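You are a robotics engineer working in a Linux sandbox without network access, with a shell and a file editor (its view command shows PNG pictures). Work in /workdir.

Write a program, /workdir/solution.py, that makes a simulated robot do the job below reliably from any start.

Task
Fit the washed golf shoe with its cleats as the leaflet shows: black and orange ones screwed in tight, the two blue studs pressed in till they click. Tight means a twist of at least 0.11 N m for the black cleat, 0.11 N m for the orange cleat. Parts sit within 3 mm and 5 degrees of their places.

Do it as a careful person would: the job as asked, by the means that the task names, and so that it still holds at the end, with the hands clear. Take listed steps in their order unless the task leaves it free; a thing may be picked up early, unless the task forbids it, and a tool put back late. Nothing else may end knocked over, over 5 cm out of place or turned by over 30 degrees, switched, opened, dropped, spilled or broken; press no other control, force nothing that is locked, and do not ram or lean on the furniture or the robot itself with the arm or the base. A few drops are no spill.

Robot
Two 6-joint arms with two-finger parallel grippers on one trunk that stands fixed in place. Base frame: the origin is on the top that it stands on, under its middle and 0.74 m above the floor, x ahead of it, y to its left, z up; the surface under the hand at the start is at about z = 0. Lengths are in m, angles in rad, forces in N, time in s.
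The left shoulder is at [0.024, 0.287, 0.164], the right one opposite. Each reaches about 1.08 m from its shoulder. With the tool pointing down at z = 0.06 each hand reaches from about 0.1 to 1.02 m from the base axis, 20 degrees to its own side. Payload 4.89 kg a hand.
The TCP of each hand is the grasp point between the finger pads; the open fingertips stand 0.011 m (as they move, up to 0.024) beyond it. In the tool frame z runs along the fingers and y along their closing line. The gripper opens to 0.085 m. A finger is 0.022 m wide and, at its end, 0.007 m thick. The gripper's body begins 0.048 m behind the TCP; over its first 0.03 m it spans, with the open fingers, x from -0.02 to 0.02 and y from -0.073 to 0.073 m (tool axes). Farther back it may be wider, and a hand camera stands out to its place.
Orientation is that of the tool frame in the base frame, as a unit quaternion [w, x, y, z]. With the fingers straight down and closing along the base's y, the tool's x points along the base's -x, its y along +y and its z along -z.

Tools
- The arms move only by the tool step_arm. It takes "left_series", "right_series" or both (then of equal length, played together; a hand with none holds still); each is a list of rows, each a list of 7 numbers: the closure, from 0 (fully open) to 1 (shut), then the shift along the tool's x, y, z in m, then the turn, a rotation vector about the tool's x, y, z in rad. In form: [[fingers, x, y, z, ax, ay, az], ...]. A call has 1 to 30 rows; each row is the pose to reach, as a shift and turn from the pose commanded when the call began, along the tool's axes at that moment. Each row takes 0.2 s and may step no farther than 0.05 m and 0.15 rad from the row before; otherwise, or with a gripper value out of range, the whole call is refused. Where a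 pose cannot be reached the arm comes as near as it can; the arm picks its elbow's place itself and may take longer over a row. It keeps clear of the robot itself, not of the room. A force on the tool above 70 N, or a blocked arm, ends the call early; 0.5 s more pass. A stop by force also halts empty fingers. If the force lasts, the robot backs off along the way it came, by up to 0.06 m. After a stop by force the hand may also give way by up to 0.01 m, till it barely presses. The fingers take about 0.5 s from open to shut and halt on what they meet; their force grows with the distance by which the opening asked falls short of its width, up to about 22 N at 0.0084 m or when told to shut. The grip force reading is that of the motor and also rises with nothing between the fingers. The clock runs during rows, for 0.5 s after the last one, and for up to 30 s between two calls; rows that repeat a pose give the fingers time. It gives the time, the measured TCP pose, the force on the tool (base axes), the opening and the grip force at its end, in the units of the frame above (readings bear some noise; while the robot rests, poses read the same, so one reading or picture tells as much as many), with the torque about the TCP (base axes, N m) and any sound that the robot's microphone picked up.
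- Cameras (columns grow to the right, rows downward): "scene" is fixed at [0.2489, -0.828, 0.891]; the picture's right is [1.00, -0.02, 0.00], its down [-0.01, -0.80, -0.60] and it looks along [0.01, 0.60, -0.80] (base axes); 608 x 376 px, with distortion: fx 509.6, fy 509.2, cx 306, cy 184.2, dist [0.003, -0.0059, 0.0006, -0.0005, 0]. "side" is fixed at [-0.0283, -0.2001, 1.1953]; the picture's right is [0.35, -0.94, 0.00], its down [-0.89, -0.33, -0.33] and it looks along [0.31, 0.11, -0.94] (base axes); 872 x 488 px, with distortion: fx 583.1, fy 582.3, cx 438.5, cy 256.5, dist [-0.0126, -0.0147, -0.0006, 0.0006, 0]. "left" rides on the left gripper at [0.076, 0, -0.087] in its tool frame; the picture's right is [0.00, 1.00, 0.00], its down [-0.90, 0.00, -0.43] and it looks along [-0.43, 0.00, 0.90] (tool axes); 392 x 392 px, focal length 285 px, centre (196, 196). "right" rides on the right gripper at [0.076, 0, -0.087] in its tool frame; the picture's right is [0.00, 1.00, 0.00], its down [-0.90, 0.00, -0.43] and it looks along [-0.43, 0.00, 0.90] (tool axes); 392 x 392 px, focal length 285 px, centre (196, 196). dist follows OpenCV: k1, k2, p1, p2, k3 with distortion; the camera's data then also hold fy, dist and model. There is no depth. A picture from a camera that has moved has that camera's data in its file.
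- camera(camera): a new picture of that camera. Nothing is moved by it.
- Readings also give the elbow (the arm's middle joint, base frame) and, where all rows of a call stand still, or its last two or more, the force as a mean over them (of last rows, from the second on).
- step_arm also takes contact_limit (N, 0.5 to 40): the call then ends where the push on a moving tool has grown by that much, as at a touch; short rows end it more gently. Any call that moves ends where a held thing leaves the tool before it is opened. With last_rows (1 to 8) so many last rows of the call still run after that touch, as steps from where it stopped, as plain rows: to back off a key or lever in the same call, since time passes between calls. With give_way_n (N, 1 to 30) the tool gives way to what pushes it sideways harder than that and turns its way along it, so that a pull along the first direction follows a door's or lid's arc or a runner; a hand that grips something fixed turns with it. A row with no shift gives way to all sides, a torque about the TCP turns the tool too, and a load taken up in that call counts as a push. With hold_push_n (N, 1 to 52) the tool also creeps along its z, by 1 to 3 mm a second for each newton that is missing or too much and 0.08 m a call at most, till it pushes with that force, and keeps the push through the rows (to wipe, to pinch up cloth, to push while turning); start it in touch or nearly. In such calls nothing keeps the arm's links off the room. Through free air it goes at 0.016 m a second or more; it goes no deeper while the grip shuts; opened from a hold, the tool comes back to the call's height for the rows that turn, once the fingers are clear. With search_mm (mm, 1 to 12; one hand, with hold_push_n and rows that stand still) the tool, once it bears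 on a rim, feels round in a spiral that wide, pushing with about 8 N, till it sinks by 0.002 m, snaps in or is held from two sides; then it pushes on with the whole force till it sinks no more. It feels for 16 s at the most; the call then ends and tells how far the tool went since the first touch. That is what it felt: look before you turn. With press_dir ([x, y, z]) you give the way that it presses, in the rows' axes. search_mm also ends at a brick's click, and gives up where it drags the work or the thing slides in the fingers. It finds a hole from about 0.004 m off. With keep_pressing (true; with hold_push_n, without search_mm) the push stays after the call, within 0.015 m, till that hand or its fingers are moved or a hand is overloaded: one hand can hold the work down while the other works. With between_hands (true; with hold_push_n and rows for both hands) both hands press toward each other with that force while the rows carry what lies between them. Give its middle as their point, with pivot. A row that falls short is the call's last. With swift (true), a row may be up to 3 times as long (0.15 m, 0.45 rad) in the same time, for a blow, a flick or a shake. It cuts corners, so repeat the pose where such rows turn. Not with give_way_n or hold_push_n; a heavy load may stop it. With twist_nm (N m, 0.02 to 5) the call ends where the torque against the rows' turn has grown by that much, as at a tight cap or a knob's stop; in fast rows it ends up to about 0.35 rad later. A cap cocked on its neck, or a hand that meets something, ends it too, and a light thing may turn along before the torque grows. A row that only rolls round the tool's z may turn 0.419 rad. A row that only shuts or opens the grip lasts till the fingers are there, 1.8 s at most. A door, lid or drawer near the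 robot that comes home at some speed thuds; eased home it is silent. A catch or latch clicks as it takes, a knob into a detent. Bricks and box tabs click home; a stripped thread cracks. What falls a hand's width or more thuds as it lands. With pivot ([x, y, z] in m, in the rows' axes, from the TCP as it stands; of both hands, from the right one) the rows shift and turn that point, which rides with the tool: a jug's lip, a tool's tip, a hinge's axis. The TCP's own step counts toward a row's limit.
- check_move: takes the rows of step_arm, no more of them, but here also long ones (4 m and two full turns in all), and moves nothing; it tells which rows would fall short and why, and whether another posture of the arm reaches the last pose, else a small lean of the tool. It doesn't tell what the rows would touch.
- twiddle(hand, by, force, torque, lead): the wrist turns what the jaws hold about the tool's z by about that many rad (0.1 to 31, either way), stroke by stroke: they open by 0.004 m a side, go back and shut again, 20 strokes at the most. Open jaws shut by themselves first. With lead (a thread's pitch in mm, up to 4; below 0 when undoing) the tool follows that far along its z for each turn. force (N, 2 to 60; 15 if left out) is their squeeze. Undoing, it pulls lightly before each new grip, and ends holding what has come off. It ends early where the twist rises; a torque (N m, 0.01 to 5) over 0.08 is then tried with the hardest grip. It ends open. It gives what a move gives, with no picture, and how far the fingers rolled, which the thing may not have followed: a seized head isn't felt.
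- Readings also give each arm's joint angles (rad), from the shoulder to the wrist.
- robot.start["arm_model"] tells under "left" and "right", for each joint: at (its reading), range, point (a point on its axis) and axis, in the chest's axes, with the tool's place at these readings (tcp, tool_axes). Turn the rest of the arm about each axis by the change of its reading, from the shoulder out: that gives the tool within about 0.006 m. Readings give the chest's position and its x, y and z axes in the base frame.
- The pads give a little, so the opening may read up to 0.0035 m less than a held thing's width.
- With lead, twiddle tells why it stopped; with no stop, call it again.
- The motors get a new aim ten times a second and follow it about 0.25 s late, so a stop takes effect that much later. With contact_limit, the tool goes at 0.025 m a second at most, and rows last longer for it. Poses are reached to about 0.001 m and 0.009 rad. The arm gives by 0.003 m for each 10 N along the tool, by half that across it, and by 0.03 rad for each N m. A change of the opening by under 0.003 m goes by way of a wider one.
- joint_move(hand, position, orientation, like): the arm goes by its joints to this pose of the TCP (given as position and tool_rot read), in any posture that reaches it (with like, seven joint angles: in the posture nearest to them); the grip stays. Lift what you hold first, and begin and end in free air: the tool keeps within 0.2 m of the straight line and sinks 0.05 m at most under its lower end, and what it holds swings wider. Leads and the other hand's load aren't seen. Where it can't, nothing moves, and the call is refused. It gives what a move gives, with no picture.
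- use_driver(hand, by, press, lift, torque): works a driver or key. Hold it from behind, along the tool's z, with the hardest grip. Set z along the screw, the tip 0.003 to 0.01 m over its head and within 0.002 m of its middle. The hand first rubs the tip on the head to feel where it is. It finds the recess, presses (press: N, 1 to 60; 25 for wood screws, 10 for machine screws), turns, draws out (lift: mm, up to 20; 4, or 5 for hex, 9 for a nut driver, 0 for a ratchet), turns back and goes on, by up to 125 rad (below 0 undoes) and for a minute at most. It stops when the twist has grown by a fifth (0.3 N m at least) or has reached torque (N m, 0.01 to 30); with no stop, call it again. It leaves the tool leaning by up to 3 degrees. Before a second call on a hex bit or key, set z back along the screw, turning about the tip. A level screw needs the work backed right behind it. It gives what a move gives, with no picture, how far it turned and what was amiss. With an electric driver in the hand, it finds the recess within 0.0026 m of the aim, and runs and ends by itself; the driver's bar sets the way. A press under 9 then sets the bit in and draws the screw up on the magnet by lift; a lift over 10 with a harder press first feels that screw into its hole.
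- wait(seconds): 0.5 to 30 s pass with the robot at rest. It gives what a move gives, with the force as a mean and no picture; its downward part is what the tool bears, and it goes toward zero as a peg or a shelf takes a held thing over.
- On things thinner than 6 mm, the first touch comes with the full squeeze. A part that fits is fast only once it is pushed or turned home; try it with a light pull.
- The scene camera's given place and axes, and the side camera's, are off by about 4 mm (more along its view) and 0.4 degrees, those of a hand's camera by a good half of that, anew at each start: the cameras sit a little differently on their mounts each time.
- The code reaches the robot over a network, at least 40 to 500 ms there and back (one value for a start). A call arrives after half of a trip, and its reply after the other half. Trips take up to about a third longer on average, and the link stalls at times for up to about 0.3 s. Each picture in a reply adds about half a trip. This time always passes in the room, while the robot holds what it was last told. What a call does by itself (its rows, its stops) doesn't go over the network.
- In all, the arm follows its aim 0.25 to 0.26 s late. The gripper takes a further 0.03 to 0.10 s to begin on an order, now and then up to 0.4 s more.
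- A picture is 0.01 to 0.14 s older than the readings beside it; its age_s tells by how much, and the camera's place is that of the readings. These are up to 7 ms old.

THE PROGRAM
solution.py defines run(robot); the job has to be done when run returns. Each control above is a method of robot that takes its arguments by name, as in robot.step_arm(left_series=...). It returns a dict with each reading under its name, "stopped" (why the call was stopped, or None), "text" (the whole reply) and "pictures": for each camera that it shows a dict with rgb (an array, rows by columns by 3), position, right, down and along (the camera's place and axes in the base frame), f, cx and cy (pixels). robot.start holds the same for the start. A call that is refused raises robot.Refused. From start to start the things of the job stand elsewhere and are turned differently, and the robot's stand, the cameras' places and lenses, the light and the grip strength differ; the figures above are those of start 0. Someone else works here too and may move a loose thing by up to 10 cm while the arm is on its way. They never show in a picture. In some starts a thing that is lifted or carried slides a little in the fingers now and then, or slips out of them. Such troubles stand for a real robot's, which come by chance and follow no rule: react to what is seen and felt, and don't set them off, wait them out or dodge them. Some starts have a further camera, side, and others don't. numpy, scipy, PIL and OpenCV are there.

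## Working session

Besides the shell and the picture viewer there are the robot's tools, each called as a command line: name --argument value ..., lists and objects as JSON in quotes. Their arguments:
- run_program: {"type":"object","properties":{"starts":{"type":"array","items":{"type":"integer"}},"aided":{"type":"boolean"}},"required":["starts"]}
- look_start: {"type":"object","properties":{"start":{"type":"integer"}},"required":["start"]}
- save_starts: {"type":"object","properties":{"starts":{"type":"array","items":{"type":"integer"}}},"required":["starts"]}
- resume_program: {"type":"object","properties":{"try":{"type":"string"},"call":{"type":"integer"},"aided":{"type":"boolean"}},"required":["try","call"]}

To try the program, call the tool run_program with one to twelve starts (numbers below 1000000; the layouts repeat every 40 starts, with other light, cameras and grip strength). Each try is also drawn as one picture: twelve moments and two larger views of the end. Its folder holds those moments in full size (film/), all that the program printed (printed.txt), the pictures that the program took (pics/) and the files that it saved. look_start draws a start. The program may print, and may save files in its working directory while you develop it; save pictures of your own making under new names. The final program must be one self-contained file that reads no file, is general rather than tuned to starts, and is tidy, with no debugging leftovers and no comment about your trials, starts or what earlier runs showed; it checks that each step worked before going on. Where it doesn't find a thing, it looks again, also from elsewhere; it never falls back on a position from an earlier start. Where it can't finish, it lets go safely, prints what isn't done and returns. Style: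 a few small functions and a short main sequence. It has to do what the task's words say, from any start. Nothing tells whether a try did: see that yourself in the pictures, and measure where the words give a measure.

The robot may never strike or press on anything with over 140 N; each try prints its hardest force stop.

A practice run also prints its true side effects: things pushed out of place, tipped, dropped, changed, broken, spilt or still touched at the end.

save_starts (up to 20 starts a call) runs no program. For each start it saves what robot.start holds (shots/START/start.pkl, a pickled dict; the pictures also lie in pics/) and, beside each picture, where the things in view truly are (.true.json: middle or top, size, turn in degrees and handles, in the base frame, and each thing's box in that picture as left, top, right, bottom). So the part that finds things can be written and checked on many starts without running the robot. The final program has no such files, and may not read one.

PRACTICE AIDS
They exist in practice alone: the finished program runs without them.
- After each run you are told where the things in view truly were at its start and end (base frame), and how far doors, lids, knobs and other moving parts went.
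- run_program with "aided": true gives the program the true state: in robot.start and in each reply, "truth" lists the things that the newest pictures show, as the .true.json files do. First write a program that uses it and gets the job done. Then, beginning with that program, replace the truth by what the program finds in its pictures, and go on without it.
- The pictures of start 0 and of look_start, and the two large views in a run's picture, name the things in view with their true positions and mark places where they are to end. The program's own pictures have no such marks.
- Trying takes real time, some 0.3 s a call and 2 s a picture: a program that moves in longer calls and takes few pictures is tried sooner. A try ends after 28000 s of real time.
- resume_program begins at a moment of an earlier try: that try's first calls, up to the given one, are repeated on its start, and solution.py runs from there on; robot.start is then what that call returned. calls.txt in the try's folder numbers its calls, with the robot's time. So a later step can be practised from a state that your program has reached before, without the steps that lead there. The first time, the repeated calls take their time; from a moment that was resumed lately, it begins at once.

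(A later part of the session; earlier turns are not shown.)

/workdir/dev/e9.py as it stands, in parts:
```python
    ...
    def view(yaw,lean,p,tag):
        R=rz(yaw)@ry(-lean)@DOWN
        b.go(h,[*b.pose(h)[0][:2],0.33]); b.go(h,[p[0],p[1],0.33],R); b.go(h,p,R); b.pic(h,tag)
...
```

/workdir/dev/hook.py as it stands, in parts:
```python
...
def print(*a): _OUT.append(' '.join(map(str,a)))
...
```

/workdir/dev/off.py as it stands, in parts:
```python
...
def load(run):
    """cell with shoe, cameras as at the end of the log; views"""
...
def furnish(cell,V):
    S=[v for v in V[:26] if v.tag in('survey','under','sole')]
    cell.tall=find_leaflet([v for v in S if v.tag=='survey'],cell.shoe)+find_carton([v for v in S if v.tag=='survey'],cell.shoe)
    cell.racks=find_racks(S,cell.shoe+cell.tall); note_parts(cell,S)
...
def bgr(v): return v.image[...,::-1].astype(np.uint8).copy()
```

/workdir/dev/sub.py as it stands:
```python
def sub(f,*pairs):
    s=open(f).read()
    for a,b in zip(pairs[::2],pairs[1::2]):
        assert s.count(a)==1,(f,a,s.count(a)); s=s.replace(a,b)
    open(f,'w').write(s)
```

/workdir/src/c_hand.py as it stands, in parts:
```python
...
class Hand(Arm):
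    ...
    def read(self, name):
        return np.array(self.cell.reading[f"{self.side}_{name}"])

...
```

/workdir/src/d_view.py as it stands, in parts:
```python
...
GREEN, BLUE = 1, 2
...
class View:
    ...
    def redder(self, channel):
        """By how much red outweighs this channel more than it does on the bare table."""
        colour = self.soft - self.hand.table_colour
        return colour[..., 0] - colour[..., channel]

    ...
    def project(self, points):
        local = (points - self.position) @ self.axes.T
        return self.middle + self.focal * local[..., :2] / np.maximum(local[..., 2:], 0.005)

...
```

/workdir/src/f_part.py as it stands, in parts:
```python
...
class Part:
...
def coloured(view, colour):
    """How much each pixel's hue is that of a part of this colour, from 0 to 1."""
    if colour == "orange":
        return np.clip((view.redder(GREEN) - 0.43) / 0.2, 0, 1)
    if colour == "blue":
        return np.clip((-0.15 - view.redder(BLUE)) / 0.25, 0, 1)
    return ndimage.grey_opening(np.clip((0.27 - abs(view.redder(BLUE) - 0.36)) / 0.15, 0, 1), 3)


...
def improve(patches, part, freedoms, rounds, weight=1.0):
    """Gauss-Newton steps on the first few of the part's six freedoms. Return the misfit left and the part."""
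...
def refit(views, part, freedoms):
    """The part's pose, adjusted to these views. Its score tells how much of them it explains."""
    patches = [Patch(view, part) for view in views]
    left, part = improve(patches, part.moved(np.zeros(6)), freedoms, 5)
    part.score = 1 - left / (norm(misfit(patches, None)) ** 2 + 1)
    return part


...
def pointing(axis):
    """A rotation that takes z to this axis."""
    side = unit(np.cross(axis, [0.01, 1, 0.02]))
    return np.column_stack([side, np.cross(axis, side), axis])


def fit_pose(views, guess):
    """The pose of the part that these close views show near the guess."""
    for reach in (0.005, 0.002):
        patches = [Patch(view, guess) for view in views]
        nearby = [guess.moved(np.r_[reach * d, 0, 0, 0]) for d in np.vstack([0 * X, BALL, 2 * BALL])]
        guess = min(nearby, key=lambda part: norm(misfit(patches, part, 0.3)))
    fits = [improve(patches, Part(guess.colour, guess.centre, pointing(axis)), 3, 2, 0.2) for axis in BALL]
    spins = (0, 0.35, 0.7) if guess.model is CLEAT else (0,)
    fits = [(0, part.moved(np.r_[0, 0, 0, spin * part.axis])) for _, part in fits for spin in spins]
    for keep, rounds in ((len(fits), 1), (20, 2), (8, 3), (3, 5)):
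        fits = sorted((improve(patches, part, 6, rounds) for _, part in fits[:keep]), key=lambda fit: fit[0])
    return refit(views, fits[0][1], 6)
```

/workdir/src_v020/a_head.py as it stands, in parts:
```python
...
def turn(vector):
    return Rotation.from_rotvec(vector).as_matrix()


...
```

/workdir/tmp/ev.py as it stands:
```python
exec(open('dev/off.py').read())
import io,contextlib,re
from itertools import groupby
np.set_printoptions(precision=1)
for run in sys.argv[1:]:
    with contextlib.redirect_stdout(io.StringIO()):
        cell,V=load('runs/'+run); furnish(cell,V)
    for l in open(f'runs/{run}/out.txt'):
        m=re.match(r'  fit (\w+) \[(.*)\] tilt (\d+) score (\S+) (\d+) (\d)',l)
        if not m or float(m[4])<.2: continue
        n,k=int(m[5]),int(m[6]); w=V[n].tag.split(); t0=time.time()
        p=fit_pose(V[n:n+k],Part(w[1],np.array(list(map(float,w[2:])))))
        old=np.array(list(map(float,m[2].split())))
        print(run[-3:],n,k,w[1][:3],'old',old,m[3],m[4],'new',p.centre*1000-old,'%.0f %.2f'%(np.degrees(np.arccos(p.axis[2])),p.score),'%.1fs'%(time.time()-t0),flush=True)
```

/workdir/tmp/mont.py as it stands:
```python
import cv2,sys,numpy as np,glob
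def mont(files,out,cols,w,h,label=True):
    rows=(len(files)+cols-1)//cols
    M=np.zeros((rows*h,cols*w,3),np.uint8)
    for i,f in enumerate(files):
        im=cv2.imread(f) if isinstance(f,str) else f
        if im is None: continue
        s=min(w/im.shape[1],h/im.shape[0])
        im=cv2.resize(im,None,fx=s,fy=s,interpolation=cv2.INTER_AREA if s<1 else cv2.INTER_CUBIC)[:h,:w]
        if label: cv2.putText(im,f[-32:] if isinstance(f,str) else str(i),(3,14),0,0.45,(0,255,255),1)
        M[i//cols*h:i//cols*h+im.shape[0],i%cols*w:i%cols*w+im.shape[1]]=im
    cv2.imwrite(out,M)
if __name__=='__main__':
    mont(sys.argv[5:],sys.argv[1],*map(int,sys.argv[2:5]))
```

```bash
cd /workdir; cat runs/031_start150/out.txt | cut -c1-220
```

```text
shoe 0.41111872
leaflet 0.8206368 [ 0.5 -0.4  0. ] 3.5
carton 0.90909094 [0.6 0.5 0. ]
calib [-0.2 -1.  -0.2 -0.1  0.   1.   3.4  2.3  0.   0.   0.8 -1.9 -0.2 -2.9  0.9  0.1  0.1] 3678 0.1898994498098341
rack 0.8397023 [0.3 0.2 0. ] 0.0
rack 0.8296708 [ 0.3 -0.3  0. ] 0.0
parts bla [ 350 -155   11] 1.01; bla [ 384 -267   11] 0.97; bla [ 138 -123   11] 0.97; bla [160 128  11] 0.96; ora [ 270 -133   11] 1.05; ora [358  66  11] 1.04; blu [ 264 -177   11] 1.04; blu [330 280  11] 1.01;
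== black [ 279.4 -102.   157.6] t=118.7
  fit black [ 137.7 -124.5   10.2] tilt 0 score 0.66 22 2 
  close_in right cost 1.0 at [ 137.7 -124.5   32.7] z [   0.   -0. -100.] t=149.7
    shows 24 off 0.3 [ 0.2 -0.2 -0.5] score 0.73
  settled [ 0.3 -0.3 -0.3]
  gripped 23.9 load [-0.1  0.  22.1] [-0.  0. -1.] 25 
  close_in right cost 1.0 at [ 279.4 -102.   190.1] z [   0.    0. -100.] t=168.8
    shows 26 off 0.7 [ 0.7 -0.1 -0. ] score 0.68
   push 0.3
   push 0.4
  feel [-0.3 -0.4  0.4] f [-0.9  0.6 -0.2]
   push -2.2
   push -2.2
  feel [ 0.2 -0.  -2.2] f [0.6 0.2 0.3]
   [83|274.8] twid fingers rolled: 18.483 strokes: 9 stopped: the twist at the wrist rose to the torque asked for
  screwed [ 279.9 -101.7  185.9] 0.0351
  fit black [ 279.9 -101.9  162.7] tilt 1 score 0.65 27 2 
== black [ 335.4 -102.   157.6] t=288.2
  fit black [159.9 128.6  10.5] tilt 1 score 0.64 29 2 
  close_in left cost 1.1 at [160.  128.6  33.1] z [  -0.    0. -100.] t=326.4
    shows 31 off 0.3 [-0.2 -0.3 -0.2] score 0.74
  settled [-0.3 -0.   0.6]
  gripped 22.8 load [-0.7  0.  23.1] [ 0. -0. -1.] 32 
   [108|347.7] step heard: thud stopped in row 13 (left hand): the held thing left the tool; the commanded pose is now the measured one
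   the left arm was held up on its way
Trying again: the black part has slipped out of the fingers.
parts bla [ 350 -155   11] 1.01; bla [ 384 -267   11] 0.97; ora [ 270 -133   11] 1.05; ora [358  66  11] 1.04; blu [ 264 -177   11] 1.04; blu [330 280  11] 1.01; bla [428 144  11] 0.84; bla [382 612  11] 0.60; bla [478 6
  fit black [ 321.3 -104.4  181.7] tilt 47 score 0.09 36 2 
  fit black [ 350.7 -155.7   10.6] tilt 1 score 0.66 38 2 
  close_in right cost 5.0 at [ 363.2 -154.2   28.2] z [-76.   -9.2 -64.3] t=425.5
    shows 40 off 0.3 [ 0.3 -0.  -0.4] score 0.62
  settled [ 0.1 -0.5  0.1]
  gripped 23.4 load [-5.4  0.  21.1] [ 0.8 -0.  -0.6] 41 
  close_in right cost 1.3 at [456.3 -99.   27.7] z [-38.2 -66.2 -64.4] t=442.3
  put down [-0.5 -0.4 -0.3] tilt 0
  fit black [ 383.5 -267.1   10.4] tilt 1 score 0.62 42 2 
  close_in right cost 1.3 at [ 383.5 -267.2   32.9] z [  -0.    0. -100.] t=472.3
    shows 44 off 0.3 [-0.  -0.3  0.2] score 0.67
  settled [0.9 0.1 0.2]
  gripped 23.6 load [ 0.7  0.  22.6] [ 0. -0. -1.] 45 
  close_in right cost 1.0 at [ 335.4 -102.   190.1] z [   0.    0. -100.] t=493.3
    shows 46 off 0.5 [ 0.   0.4 -0.4] score 0.67
   push 0.5
   push 0.7
  feel [-0.5 -0.2  0.7] f [1.4 0.1 0.6]
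   push -2.5
   push -2.5
  feel [-0.1 -0.2 -2.5] f [-0.1  0.8 -0.3]
   [175|605.7] twid fingers rolled: 18.815 strokes: 10 stopped: the twist at the wrist rose to the torque asked for
  screwed [ 335.8 -102.2  185.4] 0.0351
  fit black [ 335.7 -102.   162.8] tilt 1 score 0.61 47 2 
== black [ 276.8 -152.   156.9] t=618.0
  fit black [418.7 144.6   1.7] tilt 129 score -23.51 49 2 
parts ora [ 270 -133   11] 1.05; ora [358  66  11] 1.04; blu [ 264 -177   11] 1.04; blu [330 280  11] 1.01; bla [382 612  11] 0.60; bla [478 610  11] 0.53; bla [438 610  11] 0.51; bla [300 -73 163] 0.65; bla [ 449 -110  
  fit black [ 449.2 -110.3   10.3] tilt 0 score 0.62 54 2 
  close_in left cost 1.5 at [ 449.2 -110.3   32.8] z [   0.   -0. -100.] t=683.5
    shows 56 off 0.2 [ 0.2 -0.1 -0.2] score 0.68
  settled [ 0.3 -0.9 -1.9]
  gripped 23.5 load [ 0.2  0.  20.6] [ 0. -0. -1.] 57 
   [209|703.9] step stopped in row 7 (left hand): the held thing left the tool; the commanded pose is now the measured one
   the left arm was held up on its way
Trying again: the black part has slipped out of the fingers.
parts ora [ 270 -133   11] 1.05; ora [358  66  11] 1.04; blu [ 264 -177   11] 1.04; blu [330 280  11] 1.01; bla [382 612  11] 0.60; bla [478 610  11] 0.53; bla [438 610  11] 0.51; bla [300 -73 163] 0.65; bla [376 -71  11
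  fit black [436.9 -69.4   9.4] tilt 3 score 0.48 61 2 
  fit black [436.8 -69.4   9.3] tilt 1 score 0.52 61 3 
  close_in right cost 1.5 at [436.8 -69.4  31.8] z [  -0.    0. -100.] t=769.0
    shows 64 off 0.2 [-0.   0.3 -2.2] score 0.71
  settled [ 0.2 -0.   0.1]
  gripped 23.4 load [ 0.1  0.  22.6] [ 0.  0. -1.] 65 
  close_in right cost 1.2 at [ 276.8 -152.   189.4] z [   0.    0. -100.] t=790.6
    shows 66 off 0.4 [0.4 0.6 3.6] score 0.63
   push 0.6
   push 0.6
  feel [0.5 0.2 0.6] f [ 0.7  0.  -0.3]
   push -0.3
   push -0.3
  feel [-0.4 -0.3 -0.3] f [ 0.6 -0.3 -0.3]
   push -0.6
   push -0.6
  feel [ 0.1  0.4 -0.6] f [-0.2 -0.1  0.2]
   push -0.4
   push -0.4
  feel [-0.4 -1.5 -0.4] f [0.3 0.  0. ]
   push -0.8
   push -0.8
  feel [-0.2 -0.1 -0.8] f [-0.1  0.6  0.6]
   push -1.0
   push -1.0
  feel [ 0.5  0.7 -1. ] f [0.1 0.4 0.3]
   push -3.7
   push -3.9
  feel [ 0.8  1.  -3.9] f [0.2 0.9 0.3]
   [299|955.3] twid fingers rolled: 20.944 strokes: 8
  screwed [ 275.6 -151.4  184.4] 0.0351
   [300|1022.4] twid fingers rolled: 18.85 strokes: 7
  screwed [ 276.8 -150.8  183.2] 0.0351
  fit black [ 275.9 -153.   166.1] tilt 179 score 0.43 67 2 
  fit black [ 275.6 -153.   166.1] tilt 179 score 0.46 67 3 
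  fit black [ 275.4 -152.9  166.4] tilt 175 score 0.49 70 2 
  fit black [ 275.5 -153.   166.2] tilt 178 score 0.41 70 3 
  fit black [337.7 -98.8 164.3] tilt 60 score 0.32 73 2 
  fit black [345.1 -92.2 155.2] tilt 30 score -0.01 73 3 
  fit black [331.8 -10.7 152.6] tilt 171 score -0.20 76 2 
  fit black [301.8 -34.6 183.4] tilt 43 score 0.21 78 2 
  fit black [298.5 -32.3 188.3] tilt 142 score 0.03 78 3 
  fit black [294.6 -77.3 160. ] tilt 1 score 0.45 81 2 
  fit black [294.5 -77.2 160.2] tilt 1 score 0.42 81 3 
  close_in right cost 2.8 at [294.6 -77.4 182.7] z [  -0.    0. -100.] t=1164.7
    shows 84 off 0.2 [ 0.2 -0.1 -2.7] score 0.56
  settled [-0.4  0.   0.2]
  gripped 23.4 load [-0.3  0.  23.4] [ 0.  0. -1.] 85 
  close_in right cost 1.6 at [ 276.8 -152.   189.4] z [   0.    0. -100.] t=1179.2
    shows 86 off 0.6 [0.3 0.8 2.2] score 0.48
   push 13.6
   push 13.6
  feel [ 1.4 -0.2 13.6] f [-0.5  0.1  1.2]
   push 3.8
   push 3.3
  feel [-0.8 -0.3  3.3] f [-0.1 -0.3  0.9]
   push 3.4
   push 3.4
  feel [0.4 0.5 3.4] f [-0.2 -0.9 -0.5]
   push 3.4
   push 3.4
  feel [ 0.6 -0.5  3.4] f [0.4 0.2 0.9]
   push 3.1
   push 3.1
  feel [0.5 0.1 3.1] f [0.  0.8 0.3]
   push 3.5
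   push 3.7
  feel [0.7 0.3 3.7] f [-0.4 -0.8  0.5]
   push 3.3
   push 3.3
  feel [-0.2  0.2  3.3] f [-0.4  0.7 -0.1]
   push 1.9
   push -2.4
  feel [-0.2  0.4 -2.4] f [0.6 0.4 0.4]
   [409|1341.6] twid fingers rolled: 21.817 strokes: 8
  screwed [ 280.3 -150.7  202.7] 0.0352
   [410|1409.1] twid fingers rolled: 18.85 strokes: 7
  screwed [ 279.7 -148.2  201.2] 0.0352
  fit black [ 272.1 -154.8  166.5] tilt 39 score 0.41 87 2 
  fit black [ 272.2 -154.7  166.2] tilt 175 score 0.41 87 3 
  fit black [ 272.3 -155.   167.4] tilt 38 score 0.35 90 2 
  fit black [ 272.6 -154.2  166.3] tilt 7 score 0.32 90 3 
  fit black [ 312.8 -157.6  164.5] tilt 47 score -0.20 93 2 
  fit black [382.4 602.1   2. ] tilt 130 score -65.17 95 2 
  fit black [479.5 626.8  26.8] tilt 142 score -1.35 97 2 
  fit black [370.1 -59.2  28.6] tilt 122 score -0.24 99 2 
  fit black [428.7 610.3   2.1] tilt 129 score -33.87 101 2 
  fit black [388.6 -30.4  34.5] tilt 145 score -0.37 103 2 
  fit black [ 274.1 -153.5  166.8] tilt 169 score 0.29 105 2 
  fit black [ 272.9 -154.7  166.6] tilt 175 score 0.35 105 3 
  close_in right cost 9.4 at [ 288.  -168.2  178. ] z [-73.7  66.5 -12.2] t=1615.1
    shows 108 off 0.7 [  0.2  -3.5 -12.3] score 0.32
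  settled [-0.2 -0.2 -0.1]
  gripped 23.5 load [-8.9  0.  21.5] [-1.   0.   0.2] 109 
   [480|1637.1] step heard: thud, thud, thud
   [481|1639.4] step heard: thud stopped in row 8 (right hand): the held thing left the tool; the commanded pose is now the measured one
   the right arm was held up on its way
Trying again: the black part has slipped out of the fingers.
parts ora [ 270 -133   11] 1.05; ora [358  66  11] 1.04; blu [ 264 -177   11] 1.04; blu [330 280  11] 1.01; blu [300  -1 163] 0.68; blu [338  -5 163] 0.55; bla [ 460 -171   11] 0.68; ora [344  46 163] 0.81;
  fit black [ 461.4 -173.2   11.6] tilt 92 score 0.56 113 2 
  fit black [ 461.2 -173.1   11.8] tilt 92 score 0.57 113 3 
  close_in right cost 7.7 at [ 462.7 -170.5   35.1] z [  1.9 -10.3 -99.5] t=1686.0
    shows 116 off 0.3 [ 0.1 -0.3 -0.2] score 0.68
  settled [-0.1  0.3 -0.2]
  gripped 23.7 load [ 2.5  0.  23.5] [1. 0. 0.] 117 
   [506|1706.6] step stopped in row 10 (right hand): the held thing left the tool; the commanded pose is now the measured one
   the right arm was held up on its way
Trying again: the black part has slipped out of the fingers.
parts ora [ 270 -133   11] 1.05; ora [358  66  11] 1.04; blu [ 264 -177   11] 1.04; blu [330 280  11] 1.01; blu [300  -1 163] 0.68; blu [338  -5 163] 0.55; ora [344  46 163] 0.81; bla [ 432 -157   11] 0.77;
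  fit black [ 432.7 -158.9    9.7] tilt 2 score 0.49 121 2 
  fit black [ 432.6 -158.7    9.5] tilt 2 score 0.55 121 3 
  close_in right cost 1.4 at [ 432.6 -158.7   32. ] z [  -0.    0. -100.] t=1758.7
    shows 124 off 0.1 [ 0.1 -0.  -1.7] score 0.71
  settled [-1.  -0.  -0.6]
  gripped 23.5 load [-0.5  0.  22. ] [-0. -0. -1.] 125 
  close_in right cost 1.1 at [ 276.8 -152.   189.4] z [   0.    0. -100.] t=1779.9
    shows 126 off 0.1 [0.1 0.5 2.8] score 0.66
   push 0.3
   push 0.3
  feel [ 0.6 -0.1  0.3] f [ 0.3 -1.5 -0.1]
   push 0.1
   push -0.1
  feel [-0.8  0.9 -0.1] f [-0.3  0.4  0.1]
   push -0.1
   push -0.1
  feel [-0.2 -0.3 -0.1] f [-0.9 -0.7  0.2]
   push -0.3
   push -0.1
  feel [ 0.5  0.2 -0.1] f [ 0.6  0.5 -1. ]
   push -0.2
   push -0.2
  feel [-0.1 -0.8 -0.2] f [0.6 0.4 0.6]
   push -0.2
   push -0.2
  feel [-0.8 -0.6 -0.2] f [-0.4 -0.2  1.1]
   push -0.2
   push 0.0
  feel [-1.2 -0.4  0. ] f [ 0.8  0.2 -0.1]
   push -0.1
   push -0.1
  feel [-0.1  0.1 -0.1] f [ 0.2 -0.4 -0.5]
Trying again: the black part didn't go into its socket.
  close_in right cost 1.2 at [479.6 -80.3  32. ] z [   0.    0. -100.] t=1884.1
  put down [-0.7  0.  -0.2] tilt 0
  fit black [479.2 -79.9   9.4] tilt 2 score 0.46 127 2 
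  fit black [479.4 -79.8   9.3] tilt 0 score 0.50 127 3 
  close_in right cost 1.8 at [479.5 -79.7  31.7] z [   0.    0. -100.] t=1930.2
    shows 130 off 0.1 [-0.1 -0.1 -1.6] score 0.68
  settled [ 0.  -0.4 -0.1]
  gripped 23.6 load [-0.4  0.  22.6] [ 0. -0. -1.] 131 
  close_in right cost 1.1 at [ 276.8 -152.   189.4] z [   0.    0. -100.] t=1949.0
    shows 132 off 0.1 [0.  0.8 4.7] score 0.52
   push 0.5
   push 0.1
  feel [1.2 0.1 0.1] f [-1.  -0.7  0.5]
   push 0.1
   push 0.1
  feel [0.  0.2 0.1] f [ 0.1 -0.2 -0.1]
   push -0.1
   push -0.1
  feel [ 0.4  0.1 -0.1] f [-0.5 -0.8  0.7]
   push -0.1
   push 0.1
  feel [ 0.3 -0.   0.1] f [0.2 0.5 1. ]
   push 0.0
   push -0.1
  feel [-0.1  0.7 -0.1] f [-0.2 -0.7  0.8]
   push -0.3
   push -0.3
  feel [-0.4 -0.3 -0.3] f [-0.4  0.4  0.3]
   push -0.3
   push -0.3
  feel [ 0.1  0.2 -0.3] f [-0.2  0.3  0.5]
   push -0.7
   push -0.6
  feel [ 0.3 -0.4 -0.6] f [-0.2  0.4 -0.4]
Trying again: the black part didn't go into its socket.
  close_in right cost 1.1 at [479.8 -80.2  32.6] z [  -0.6   -0.5 -100. ] t=2043.7
  put down [-0.6  0.6 -3.1] tilt 0
  fit black [480.2 -79.7   9.7] tilt 171 score 0.47 133 2 
  fit black [479.8 -80.    9.2] tilt 172 score 0.49 133 3 
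  close_in left cost 11.7 at [476.1 -69.   28.1] z [ 26.8 -72.9 -63. ] t=2106.1
    shows 136 off 0.5 [-0.2  0.9 -1.6] score 0.51
  settled [ 0.7  0.4 -0.8]
  gripped 23.9 load [ 6.3  0.  20.4] [ 0.8 -0.   0.5] 137 
  close_in left cost 10.0 at [463.7 208.5  23.9] z [-49.3  41.4 -76.5] t=2131.3
  put down [ 0.4 -0.1  1.6] tilt 82
  fit black [451.5 218.8  11.3] tilt 92 score 0.60 138 2 
  fit black [451.6 218.7  11.3] tilt 92 score 0.62 138 3 
  close_in left cost 6.6 at [444.7 224.3  32.4] z [ 47.4 -39.3 -78.8] t=2179.2
    shows 141 off 0.5 [-0.4  0.3  0. ] score 0.69
  settled [-0.1 -0.6  0.7]
  gripped 23.2 load [ 6.7  0.  22.4] [ 0.8  0.  -0.6] 142 
  close_in left cost 7.6 at [466.3 214.1  25.8] z [-49.1  17.9 -85.3] t=2201.7
  put down [0.5 1.  0.5] tilt 23
  fit black [448.5 221.8   9.8] tilt 30 score 0.57 143 2 
  fit black [448.6 221.8   9.9] tilt 30 score 0.62 143 3 
  close_in right cost 6.4 at [448.8 221.7  33.4] z [  4.5  -1.6 -99.9] t=2264.0
    shows 146 off 0.4 [ 0.3 -0.  -1.8] score 0.68
  settled [ 0.3  0.  -0. ]
  gripped 23.2 load [-1.8  0.  23.3] [-0.5 -0.  -0.9] 147 
  close_in right cost 1.8 at [477.9 -92.   30. ] z [  7.9  44.8 -89.1] t=2281.2
  put down [ 1.  -0.2  0.1] tilt 0
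  fit black [481.2 -80.4  10.3] tilt 1 score 0.58 148 2 
  close_in right cost 3.8 at [481.1 -80.5  32.8] z [   0.    0. -100.] t=2310.6
    shows 150 off 0.2 [-0.2  0.1 -0. ] score 0.70
  settled [-0.2 -0.4  0. ]
  gripped 23.3 load [-0.2  0.  23.5] [-0. -0. -1.] 151 
  close_in right cost 1.1 at [ 276.8 -152.   189.4] z [   0.    0. -100.] t=2326.2
    shows 152 off 0.7 [0.3 0.8 0.7] score 0.62
   push 0.3
   push 0.3
  feel [-0.4  0.8  0.3] f [-0.5  1.   0.4]
   push -2.2
   push -2.2
  feel [-0.  -0.3 -2.2] f [-0.7  0.6  0.2]
   [769|2416.0] twid fingers rolled: 17.994 strokes: 8 stopped: the twist at the wrist rose to the torque asked for
  screwed [ 276.7 -151.6  184.8] 0.0349
  fit black [ 277.  -152.   161.9] tilt 1 score 0.59 153 2 
== black [ 332.8 -152.   156.9] t=2429.3
  fit black [309.7  71.9   6.4] tilt 138 score 0.17 155 2 
  fit black [312.4  71.    6. ] tilt 131 score 0.13 155 3 
  fit black [308.  -60.6   4.8] tilt 139 score 0.18 158 2 
  fit black [308.2 -61.3   3.3] tilt 161 score 0.16 158 3 
  fit black [273.  -38.7   6.8] tilt 0 score 0.22 161 2 
  fit black [272.6 -39.    6.8] tilt 180 score 0.20 161 3 
  fit black [271.6   5.3   5.7] tilt 131 score 0.28 164 2 
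  fit black [273.3   4.4   7.3] tilt 172 score 0.19 164 3 
  fit black [276.2  45.7   6. ] tilt 122 score 0.13 167 2 
  fit black [279.3  48.8  10.5] tilt 121 score 0.09 167 3 
  fit black [348.2 -38.6  17.5] tilt 136 score 0.11 170 2 
  fit black [343.7 -37.4  16.5] tilt 5 score 0.10 170 3 
  fit black [357.6   5.2  28.3] tilt 149 score 0.16 173 2 
  fit black [350.2   5.3  23.8] tilt 173 score 0.15 173 3 
  fit black [336.8  47.7  11.3] tilt 13 score 0.10 176 2 
  fit black [337.8  47.5  11.2] tilt 19 score 0.09 176 3 
leaflet 0.8073352 [ 0.5 -0.4  0. ] 3.5
carton 0.83831084 [0.6 0.6 0. ]
rack 0.8800626 [0.3 0.2 0. ] 0.0
rack 0.8193143 [ 0.3 -0.3  0. ] 0.0
parts ora [ 270 -133   11] 1.05; ora [358  66  11] 1.04; blu [ 264 -177   11] 1.04; blu [330 280  11] 1.01; blu [300  -1 163] 0.68; blu [338  -5 163] 0.55; ora [344  46 163] 0.81; bla [586 436  11] 0.77; bla [626 430  11
< truncated lines 312-424 >
...k [342.7  41.6  15. ] tilt 22 score 0.08 303 3 
  fit black [309.2  72.1   6. ] tilt 136 score 0.16 306 2 
  fit black [310.9  71.5   5.7] tilt 96 score 0.13 306 3 
  fit black [307.4 -60.9   5.4] tilt 138 score 0.18 309 2 
  fit black [308.1 -60.4   3.6] tilt 161 score 0.16 309 3 
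  fit black [270.8 -38.2   6.7] tilt 132 score 0.30 312 2 
  fit black [271.1 -38.2   6.2] tilt 131 score 0.28 312 3 
  close_in right cost 18.2 at [260.7 -45.5  24.6] z [ 60.7  36.9 -70.3] t=3660.1
    shows 315 off 1.9 [1.9 0.6 0.5] score 0.16
  stopped [-3.  -1.4  3. ] f [-1.  -0.3  0.4]
Trying again: the fingers met something on their way to the black part.
  fit black [272.4 -37.9   5. ] tilt 130 score 0.27 316 2 
  fit black [272.1 -37.6   4.8] tilt 127 score 0.26 316 3 
  close_in right cost 24.9 at [260.8 -44.8  23.3] z [ 73.6  29.1 -61.2] t=3693.8
    shows 319 off 3.4 [0.7 3.1 7.6] score 0.14
Trying again: the black part has been moved.
  fit black [272.2 -37.4   5.5] tilt 132 score 0.26 320 2 
  fit black [272.3 -36.7   4.9] tilt 128 score 0.25 320 3 
parts ora [ 270 -133   11] 1.05; ora [358  66  11] 1.04; blu [ 264 -177   11] 1.04; blu [330 280  11] 1.01; blu [300  -1 163] 0.68; blu [338  -5 163] 0.55; ora [344  46 163] 0.81; bla [275   2  20] 0.44; bla [275  43  20
  fit black [ 171.1 -542.5    0.8] tilt 51 score -53.08 326 2 
parts ora [ 270 -133   11] 1.05; ora [358  66  11] 1.04; blu [ 264 -177   11] 1.04; blu [330 280  11] 1.01; blu [300  -1 163] 0.68; blu [338  -5 163] 0.55; ora [344  46 163] 0.81; bla [275   2  20] 0.44; bla [275  43  20
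  fit black [483.7 216.9  -1.7] tilt 53 score -27.75 331 2 
parts ora [ 270 -133   11] 1.05; ora [358  66  11] 1.04; blu [ 264 -177   11] 1.04; blu [330 280  11] 1.01; blu [300  -1 163] 0.68; blu [338  -5 163] 0.55; ora [344  46 163] 0.81; bla [275   2  20] 0.44; bla [275  43  20
  fit black [636.6 -13.1  -0.6] tilt 53 score -79.62 336 2 
parts ora [ 270 -133   11] 1.05; ora [358  66  11] 1.04; blu [ 264 -177   11] 1.04; blu [330 280  11] 1.01; blu [300  -1 163] 0.68; blu [338  -5 163] 0.55; ora [344  46 163] 0.81; bla [275   2  20] 0.44; bla [275  43  20
  fit black [ 11.9 366.6  19.1] tilt 38 score 0.26 341 2 
  fit black [  9.3 386.    3.7] tilt 60 score 0.26 341 3 
Trying again: no hand can get there.
   effort 1 5
  fit black [ -9.2 393.1  11.3] tilt 53 score 0.24 344 2 
  fit black [ -8.2 396.6  18.4] tilt 83 score 0.20 344 3 
parts ora [ 270 -133   11] 1.05; ora [358  66  11] 1.04; blu [ 264 -177   11] 1.04; blu [330 280  11] 1.01; blu [300  -1 163] 0.68; blu [338  -5 163] 0.55; ora [344  46 163] 0.81; bla [275   2  20] 0.44; bla [275  43  20
  fit black [ 279.6 -102.   162.5] tilt 179 score 0.57 350 2 
  fit black [ 279.5 -101.9  162.6] tilt 1 score 0.63 350 3 
  fit black [346.9 -62.5 152.2] tilt 121 score -0.28 353 2 
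  fit black [158.6 195.    3.1] tilt 51 score -25.13 355 2 
  fit black [279.4 -70.8 179.9] tilt 111 score -0.01 357 2 
  fit black [ -53.3 -398.2   -1.8] tilt 127 score -11.08 359 2 
  fit black [ 335.7 -102.1  162.5] tilt 1 score 0.67 361 2 
  fit black [271.6   6.6   5.6] tilt 131 score 0.29 363 2 
  fit black [272.7   3.2   6.8] tilt 179 score 0.18 363 3 
  fit black [277.6  43.    7.3] tilt 138 score 0.13 366 2 
  fit black [277.3  44.3   8. ] tilt 140 score 0.11 366 3 
  fit black [350.4 -39.9  19.9] tilt 135 score 0.10 369 2 
  fit black [346.3 -37.3   8. ] tilt 11 score 0.17 369 3 
  fit black [355.6  -5.7  28.9] tilt 37 score 0.18 372 2 
  fit black [354.4   1.5  29.5] tilt 143 score 0.12 372 3 
  fit black [342.8  46.5  16.8] tilt 12 score 0.11 375 2 
  fit black [344.7  39.6  16.2] tilt 137 score 0.10 375 3 
  fit black [309.7  72.3   6.4] tilt 139 score 0.16 378 2 
  fit black [309.1  71.7   5.9] tilt 139 score 0.12 378 3 
  fit black [308. -61.   5.] tilt 137 score 0.18 381 2 
  fit black [308.2 -61.5   3. ] tilt 163 score 0.16 381 3 
  fit black [272.3 -38.7   7.2] tilt 2 score 0.23 384 2 
  fit black [272.3 -38.6   6.8] tilt 177 score 0.19 384 3 
  fit black [269.8   3.9   7.7] tilt 132 score 0.28 387 2 
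  fit black [269.5   5.3   7.9] tilt 132 score 0.28 387 3 
Trying again: no hand can get there.
  fit black [272.1  21.2   5.2] tilt 132 score 0.29 390 2 
  fit black [273.4  14.7   3.5] tilt 128 score 0.28 390 3 
Trying again: no hand can get there.
  fit black [275.2  28.8   1.5] tilt 128 score 0.27 393 2 
  fit black [273.3   2.8   3.1] tilt 128 score 0.25 393 3 
parts ora [ 270 -133   11] 1.05; ora [358  66  11] 1.04; blu [ 264 -177   11] 1.04; blu [330 280  11] 1.01; blu [300  -1 163] 0.68; blu [338  -5 163] 0.55; ora [344  46 163] 0.81; ora [350  16  24] 0.70; bla [275  43  20
  fit black [159.8 235.    1.1] tilt 58 score -27.89 399 2 
  fit black [274.   49.1   4.7] tilt 173 score 0.20 401 2 
  fit black [273.5  49.3   6.9] tilt 175 score 0.22 401 3 
  fit black [348.9 -24.1  23.4] tilt 123 score 0.10 404 2 
  fit black [351.8   1.3  22.6] tilt 131 score 0.13 406 2 
  fit black [354.9  -1.2  27.5] tilt 144 score 0.16 406 3 
  fit black [343.6  45.3  17.3] tilt 4 score 0.10 409 2 
  fit black [312.2  71.3   6.5] tilt 171 score 0.19 411 2 
  fit black [311.3  70.8   5.8] tilt 173 score 0.16 411 3 
  fit black [309.  -60.7   4.5] tilt 141 score 0.17 414 2 
  fit black [308.8 -60.    4.7] tilt 134 score 0.16 414 3 
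  fit black [272.1 -37.7   5.4] tilt 131 score 0.26 417 2 
  fit black [273.6 -39.1   5.9] tilt 180 score 0.18 417 3 
  fit black [267.9   5.2   9.9] tilt 133 score 0.27 420 2 
  fit black [267.4   4.3  10.4] tilt 132 score 0.26 420 3 
  close_in right cost 19.6 at [257.    4.7  30.9] z [ 66.7 -10.6 -73.8] t=4518.5
    shows 423 off 1.6 [ 0.2 -1.3 -7.6] score 0.11
Trying again: the black part has been moved.
  fit black [270.8  -4.8   6.7] tilt 132 score 0.27 424 2 
  fit black [271.3  -1.    5.9] tilt 131 score 0.19 424 3 
   effort 1 7
parts ora [ 270 -133   11] 1.05; ora [358  66  11] 1.04; blu [ 264 -177   11] 1.04; blu [330 280  11] 1.01; blu [300  -1 163] 0.68; blu [338  -5 163] 0.55; ora [344  46 163] 0.81; ora [350  16  24] 0.70; bla [275  43  20
  fit black [461.4 234.8   3.1] tilt 125 score -23.90 430 2 
  fit black [139.6 241.2   3. ] tilt 129 score -19.55 432 2 
  fit black [ 279.2 -153.   165.5] tilt 78 score 0.30 434 2 
  fit black [ 277.  -152.   161.9] tilt 2 score 0.62 434 3 
  fit black [ 315.5 -195.6  156.2] tilt 175 score -0.23 437 2 
  fit black [274.5  45.    9.3] tilt 134 score 0.15 439 2 
  fit black [278.6  48.6   9.3] tilt 116 score 0.13 439 3 
  fit black [341.2 -37.5  14.1] tilt 135 score 0.11 442 2 
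  fit black [352.1 -31.7  22.1] tilt 45 score 0.08 442 3 
  fit black [355.8  -4.6  28.8] tilt 43 score 0.19 445 2 
  fit black [353.7   4.8  28.5] tilt 139 score 0.12 445 3 
  fit black [342.8  47.1  16.7] tilt 175 score 0.10 448 2 
  fit black [344.2  38.2  15.6] tilt 139 score 0.10 448 3 
  fit black [311.   72.9   6.1] tilt 169 score 0.17 451 2 
  fit black [310.9  70.9   5.2] tilt 96 score 0.14 451 3 
  fit black [308. -61.   4.] tilt 158 score 0.15 454 2 
  fit black [307.8 -61.4   3.2] tilt 163 score 0.16 454 3 
  fit black [272.8 -38.6   7.4] tilt 3 score 0.22 457 2 
  fit black [272.7 -38.7   6.6] tilt 180 score 0.19 457 3 
  fit black [272.2   4.8   9.2] tilt 168 score 0.18 460 2 
  fit black [274.4   5.3   6.3] tilt 173 score 0.19 460 3 
  fit black [277.2  43.3   7.8] tilt 139 score 0.13 463 2 
  fit black [277.5  44.    7.8] tilt 140 score 0.11 463 3 
  fit black [341.9 -38.3  15.1] tilt 105 score 0.11 466 2 
  fit black [352.8 -27.1  23.8] tilt 22 score 0.12 466 3 
  fit black [354.8  -3.2  27.8] tilt 146 score 0.18 469 2 
  fit black [353.6   1.   27.7] tilt 140 score 0.13 469 3 
  fit black [341.5  34.7  13.1] tilt 137 score 0.12 472 2 
  fit black [345.   40.8  16.3] tilt 138 score 0.10 472 3 
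leaflet 0.81257236 [ 0.5 -0.4  0. ] 3.5
carton 0.8378314 [0.6 0.6 0. ]
rack 0.87327164 [0.3 0.2 0. ] 0.0
rack 0.8148558 [ 0.3 -0.3  0. ] 0.0
parts ora [ 270 -133   11] 1.05; ora [358  66  11] 1.04; blu [ 264 -177   11] 1.04; blu [330 280  11] 1.01; blu [300  -1 163] 0.68; blu [338  -5 163] 0.55; ora [344  46 163] 0.81; ora [350  16  24] 0.70; bla [594 448  11
parts ora [ 270 -133   11] 1.05; ora [358  66  11] 1.04; blu [ 264 -177   11] 1.04; blu [330 280  11] 1.01; blu [300  -1 163] 0.68; blu [338  -5 163] 0.55; ora [344  46 163] 0.81; ora [350  16  24] 0.70; bla [594 448  11
parts ora [ 270 -133   11] 1.05; ora [358  66  11] 1.04; blu [ 264 -177   11] 1.04; blu [330 280  11] 1.01; blu [300  -1 163] 0.68; blu [338  -5 163] 0.55; ora [344  46 163] 0.81; ora [350  16  24] 0.70; bla [594 448  11
parts ora [ 270 -133   11] 1.05; ora [358  66  11] 1.04; blu [ 264 -177   11] 1.04; blu [330 280  11] 1.01; blu [300  -1 163] 0.68; blu [338  -5 163] 0.55; ora [344  46 163] 0.81; ora [350  16  24] 0.70; bla [594 448  11
parts ora [ 270 -133   11] 1.05; ora [358  66  11] 1.04; blu [ 264 -177   11] 1.04; blu [330 280  11] 1.01; blu [300  -1 163] 0.68; blu [338  -5 163] 0.55; ora [344  46 163] 0.81; ora [350  16  24] 0.70; bla [594 448  11
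parts ora [ 270 -133   11] 1.05; ora [358  66  11] 1.04; blu [ 264 -177   11] 1.04; blu [330 280  11] 1.01; blu [300  -1 163] 0.68; blu [338  -5 163] 0.55; ora [344  46 163] 0.81; ora [350  16  24] 0.70; bla [594 448  11
parts ora [ 270 -133   11] 1.05; ora [358  66  11] 1.04; blu [ 264 -177   11] 1.04; blu [330 280  11] 1.01; blu [300  -1 163] 0.68; blu [338  -5 163] 0.55; ora [344  46 163] 0.81; ora [350  16  24] 0.70; bla [594 448  11
parts ora [ 270 -133   11] 1.05; ora [358  66  11] 1.04; blu [ 264 -177   11] 1.04; blu [330 280  11] 1.01; blu [300  -1 163] 0.68; blu [338  -5 163] 0.55; ora [344  46 163] 0.81; ora [350  16  24] 0.70; bla [594 448  11
parts ora [ 270 -133   11] 1.05; ora [358  66  11] 1.04; blu [ 264 -177   11] 1.04; blu [330 280  11] 1.01; blu [300  -1 163] 0.68; blu [338  -5 163] 0.55; ora [344  46 163] 0.81; ora [350  16  24] 0.70; bla [594 448  11
parts ora [ 270 -133   11] 1.05; ora [358  66  11] 1.04; blu [ 264 -177   11] 1.04; blu [330 280  11] 1.01; blu [300  -1 163] 0.68; blu [338  -5 163] 0.55; ora [344  46 163] 0.81; ora [350  16  24] 0.70; bla [594 448  11
parts ora [ 270 -133   11] 1.05; ora [358  66  11] 1.04; blu [ 264 -177   11] 1.04; blu [330 280  11] 1.01; blu [300  -1 163] 0.68; blu [338  -5 163] 0.55; ora [344  46 163] 0.81; ora [350  16  24] 0.70; bla [594 448  11
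parts ora [ 270 -133   11] 1.05; ora [358  66  11] 1.04; blu [ 264 -177   11] 1.04; blu [330 280  11] 1.01; blu [300  -1 163] 0.68; blu [338  -5 163] 0.55; ora [344  46 163] 0.81; ora [350  16  24] 0.70; bla [594 448  11
parts ora [ 270 -133   11] 1.05; ora [358  66  11] 1.04; blu [ 264 -177   11] 1.04; blu [330 280  11] 1.01; blu [300  -1 163] 0.68; blu [338  -5 163] 0.55; ora [344  46 163] 0.81; ora [350  16  24] 0.70; bla [594 448  11
parts ora [ 270 -133   11] 1.05; ora [358  66  11] 1.04; blu [ 264 -177   11] 1.04; blu [330 280  11] 1.01; blu [300  -1 163] 0.68; blu [338  -5 163] 0.55; ora [344  46 163] 0.81; ora [350  16  24] 0.70; bla [594 448  11
parts ora [ 270 -133   11] 1.05; ora [358  66  11] 1.04; blu [ 264 -177   11] 1.04; blu [330 280  11] 1.01; blu [300  -1 163] 0.68; blu [338  -5 163] 0.55; ora [344  46 163] 0.81; ora [350  16  24] 0.70; bla [594 448  11
parts ora [ 270 -133   11] 1.05; ora [358  66  11] 1.04; blu [ 264 -177   11] 1.04; blu [330 280  11] 1.01; blu [300  -1 163] 0.68; blu [338  -5 163] 0.55; ora [344  46 163] 0.81; ora [350  16  24] 0.70; bla [594 448  11
parts ora [ 270 -133   11] 1.05; ora [358  66  11] 1.04; blu [ 264 -177   11] 1.04; blu [330 280  11] 1.01; blu [300  -1 163] 0.68; blu [338  -5 163] 0.55; ora [344  46 163] 0.81; ora [350  16  24] 0.70; bla [594 448  11
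parts ora [ 270 -133   11] 1.05; ora [358  66  11] 1.04; blu [ 264 -177   11] 1.04; blu [330 280  11] 1.01; blu [300  -1 163] 0.68; blu [338  -5 163] 0.55; ora [344  46 163] 0.81; ora [350  16  24] 0.70; bla [594 448  11
parts ora [ 270 -133   11] 1.05; ora [358  66  11] 1.04; blu [ 264 -177   11] 1.04; blu [330 280  11] 1.01; blu [300  -1 163] 0.68; blu [338  -5 163] 0.55; ora [344  46 163] 0.81; ora [350  16  24] 0.70; bla [594 448  11
parts ora [ 270 -133   11] 1.05; ora [358  66  11] 1.04; blu [ 264 -177   11] 1.04; blu [330 280  11] 1.01; blu [300  -1 163] 0.68; blu [338  -5 163] 0.55; ora [344  46 163] 0.81; ora [350  16  24] 0.70; bla [594 448  11
parts ora [ 270 -133   11] 1.05; ora [358  66  11] 1.04; blu [ 264 -177   11] 1.04; blu [330 280  11] 1.01; blu [300  -1 163] 0.68; blu [338  -5 163] 0.55; ora [344  46 163] 0.81; ora [350  16  24] 0.70; bla [594 448  11
parts ora [ 270 -133   11] 1.05; ora [358  66  11] 1.04; blu [ 264 -177   11] 1.04; blu [330 280  11] 1.01; blu [300  -1 163] 0.68; blu [338  -5 163] 0.55; ora [344  46 163] 0.81; ora [350  16  24] 0.70; bla [594 448  11
parts ora [ 270 -133   11] 1.05; ora [358  66  11] 1.04; blu [ 264 -177   11] 1.04; blu [330 280  11] 1.01; blu [300  -1 163] 0.68; blu [338  -5 163] 0.55; ora [344  46 163] 0.81; ora [350  16  24] 0.70; bla [594 448  11
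  fit black [601.4 462.2  15.3] tilt 110 score 0.29 497 2 
  fit black [601.2 462.9  18.6] tilt 19 score 0.29 497 3 
  close_in left cost 4.5 at [595.6 460.8  39.9] z [ 28.5  17.  -94.4] t=5048.0
    shows 500 off 1.8 [  1.   -2.3 -55. ] score 0.64
  stopped [-10.3  -6.9  37.8] f [ 0.3 -1.5  0.9]
Trying again: the fingers met something on their way to the black part.
  fit black [613.6 464.3  11.9] tilt 124 score 0.30 501 2 
  fit black [616.7 461.1  31. ] tilt 142 score 0.29 501 3 
parts ora [ 270 -133   11] 1.05; ora [358  66  11] 1.04; blu [ 264 -177   11] 1.04; blu [330 280  11] 1.01; blu [300  -1 163] 0.68; blu [338  -5 163] 0.55; ora [344  46 163] 0.81; ora [350  16  24] 0.70; bla [642 442  11
  fit black [501.1 233.9  -2.1] tilt 45 score -46.82 507 2 
parts ora [ 270 -133   11] 1.05; ora [358  66  11] 1.04; blu [ 264 -177   11] 1.04; blu [330 280  11] 1.01; blu [300  -1 163] 0.68; blu [338  -5 163] 0.55; ora [344  46 163] 0.81; ora [350  16  24] 0.70; bla [642 442  11
  fit black [ 395.8 -678.6    1.5] tilt 131 score -80.14 512 2 
  fit black [-29.4 397.7   4.8] tilt 52 score -2.79 514 2 
   effort 1 7
  fit black [639.5 457.1  19.7] tilt 44 score 0.35 516 2 
  fit black [644.4 469.8  16.2] tilt 143 score 0.34 516 3 
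  fit black [ 207.7 -632.     1.8] tilt 130 score -36.90 519 2 
  fit black [308.   71.5   5. ] tilt 138 score 0.18 521 2 
  fit black [309.8  66.7   6.1] tilt 47 score 0.08 521 3 
  fit black [308.  -60.8   5. ] tilt 139 score 0.19 524 2 
  fit black [308.  -61.6   3.4] tilt 165 score 0.17 524 3 
  fit black [272.  -38.5   7.6] tilt 3 score 0.23 527 2 
  fit black [270.4 -37.9   7. ] tilt 131 score 0.28 527 3 
   effort 1 6
  close_in right cost 15.2 at [258.2 -45.3  24.6] z [ 78.2  30.6 -54.3] t=5338.3
    shows 530 off 1.5 [ 0.7 -1.1  9.9] score 0.15
Trying again: the black part has been moved.
   effort 1 5
Not done: black in front 2, orange in heel 1, orange in heel 2, blue in heel, blue in toe
```

```bash
cd /workdir; cat > tmp/v1.py <<'E'
exec(open('dev/off.py').read())
cell,V=load('runs/031_start150'); furnish(cell,V)
print([ (s.foot) for s in cell.tall if isinstance(s,Cylinder)])
ims=[]
for n in (201,202,205,209,213,219,242,274):
    v=V[n]; im=bgr(v); w=v.tag.split(); p=np.array(list(map(float,w[2:])))
    cv2.circle(im,np.int32(v.project(p)),8,(0,0,255),1); cv2.putText(im,str(n),(5,15),0,.5,(0,255,255))
    ims.append(im)
cv2.imwrite('tmp/v1.png',np.vstack([np.hstack(ims[:4]),np.hstack(ims[4:])]))
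E
python tmp/v1.py | tail -3
grep -h -A3 "^    shows" runs/029*/out.txt runs/031*/out.txt runs/01[5-9]*/out.txt runs/020*/out.txt | grep "  feel" | sed 's/[][]/ /g' | awk '{print $4}' | sort -n | uniq -c | tr '\n' ';'
```

```text
rack 0.8296708 [ 0.288 -0.344  0.   ] 0.0
parts bla [ 350 -155   11] 1.01; bla [ 384 -267   11] 0.97; bla [ 138 -123   11] 0.97; bla [160 128  11] 0.96; ora [ 270 -133   11] 1.05; ora [358  66  11] 1.04; blu [ 264 -177   11] 1.04; blu [330 280  11] 1.01;
[array([0.626, 0.478, 0.   ])]
      1 -6.;      1 -5.8;      9 -5.7;      7 -5.6;      1 -5.5;      2 -5.4;      1 -5.3;      1 -3.1;      1 -2.9;      6 -2.8;      8 -2.7;     15 -2.6;     21 -2.5;     12 -2.4;      9 -2.3;      4 -2.2;      2 -2.1;      1 -2.;      1 -1.5;      1 -1.3;      1 -1.1;      2 -1.;      1 -0.7;      1 -0.6;      1 -0.5;      2 -0.4;      1 -0.2;      4 -0.1;      5 -0.;      5 0.;     13 0.1;     29 0.2;     22 0.3;     32 0.4;     15 0.5;     17 0.6;      6 0.7;      5 0.8;      2 0.9;      1 1.;      1 1.2;      1 1.4;      1 1.5;      2 1.8;      2 1.9;      1 2.;      1 2.1;      1 2.4;      1 2.5;      1 3.3;      2 3.7;      1 4.;      1 4.9;      1 8.3;      1 13.6;
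```

View /workdir/tmp/v1.png

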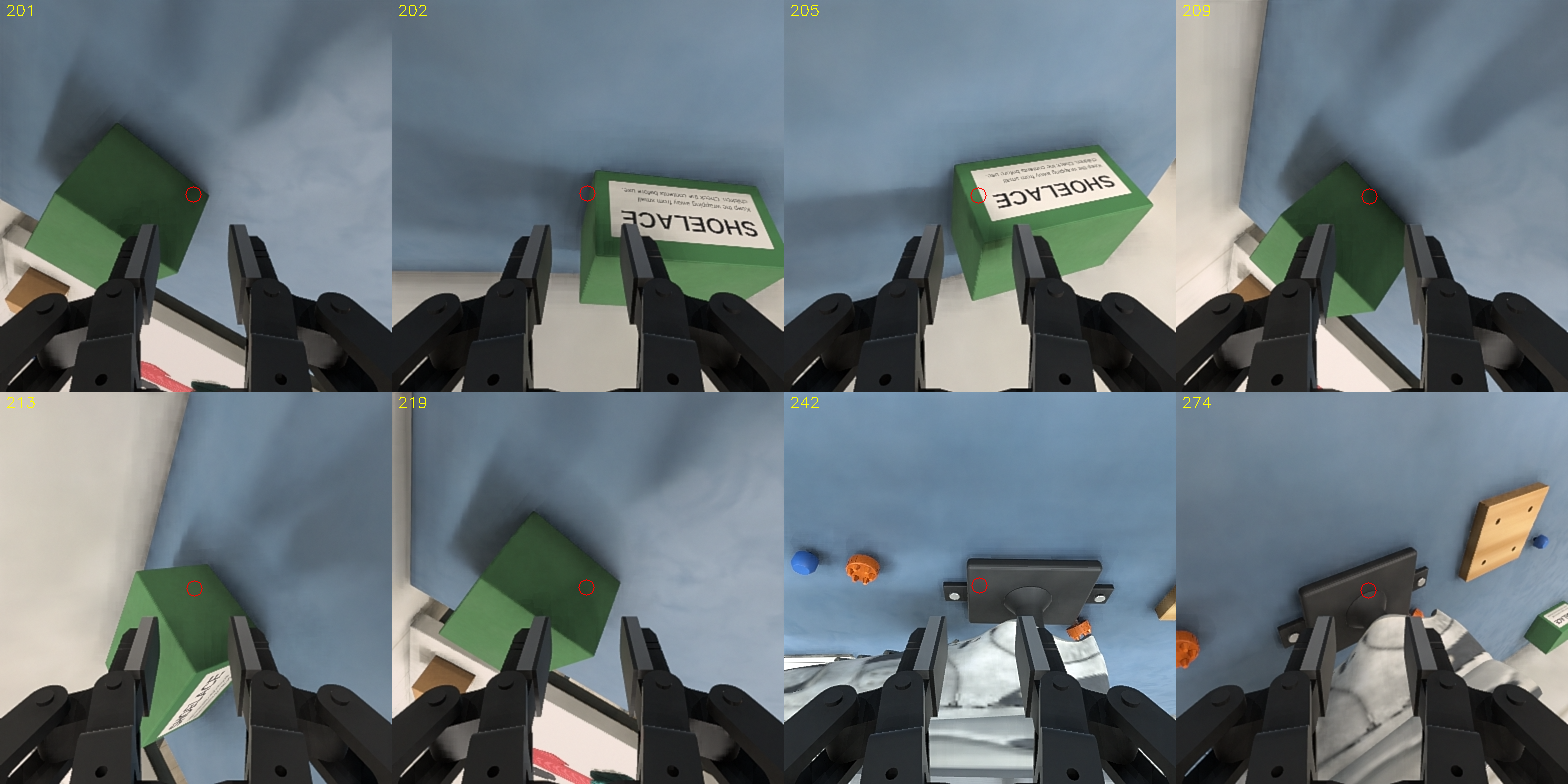

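```bash
cd /workdir; cp -r src src_v031b; cat > tmp/s1.py <<'E'
exec(open('dev/sub.py').read())
sub('src/f_part.py',
'''    return ndimage.grey_opening(np.clip((0.27 - abs(view.redder(BLUE) - 0.36)) / 0.15, 0, 1), 3)
''','''    neutral = np.clip((0.27 - abs(view.redder(BLUE) - 0.36)) / 0.15, 0, 1)
    return ndimage.grey_opening(neutral * (cv2.blur(view.redder(GREEN), (5, 5)) > -0.05), 3)
''',
'''    for keep, rounds in ((len(fits), 1), (20, 2), (8, 3), (3, 5)):
        fits = sorted((improve(patches, part, 6, rounds) for _, part in fits[:keep]), key=lambda fit: fit[0])
    return refit(views, fits[0][1], 6)
''','''    for keep, rounds in ((len(fits), 1), (20, 2), (8, 3), (3, 5)):
        fits = sorted((improve(patches, part, 6, rounds) for _, part in fits[:keep]), key=lambda fit: fit[0])
    level = [Part(guess.colour, fits[0][1].centre, pointing(axis) @ turn(spin * Z)) for axis in (Z, -Z) for spin in spins]
    fits += [improve(patches, improve(patches, part, 3, 3)[1], 6, 6) for part in level]
    return refit(views, min(fits, key=lambda fit: fit[0])[1], 6)
''')
E
python tmp/s1.py; (python tmp/ev.py 029_start104 > tmp/o2.txt &  python tmp/ev.py 031_start150 > tmp/o3.txt; wait); cat tmp/o2.txt | cut -c1-110; head -90 tmp/o3.txt | cut -c1-110
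```

```text
Still running in the background as job /tmp/bash_jobs.1000/4b67b25fa3ee (pid 6836).
```

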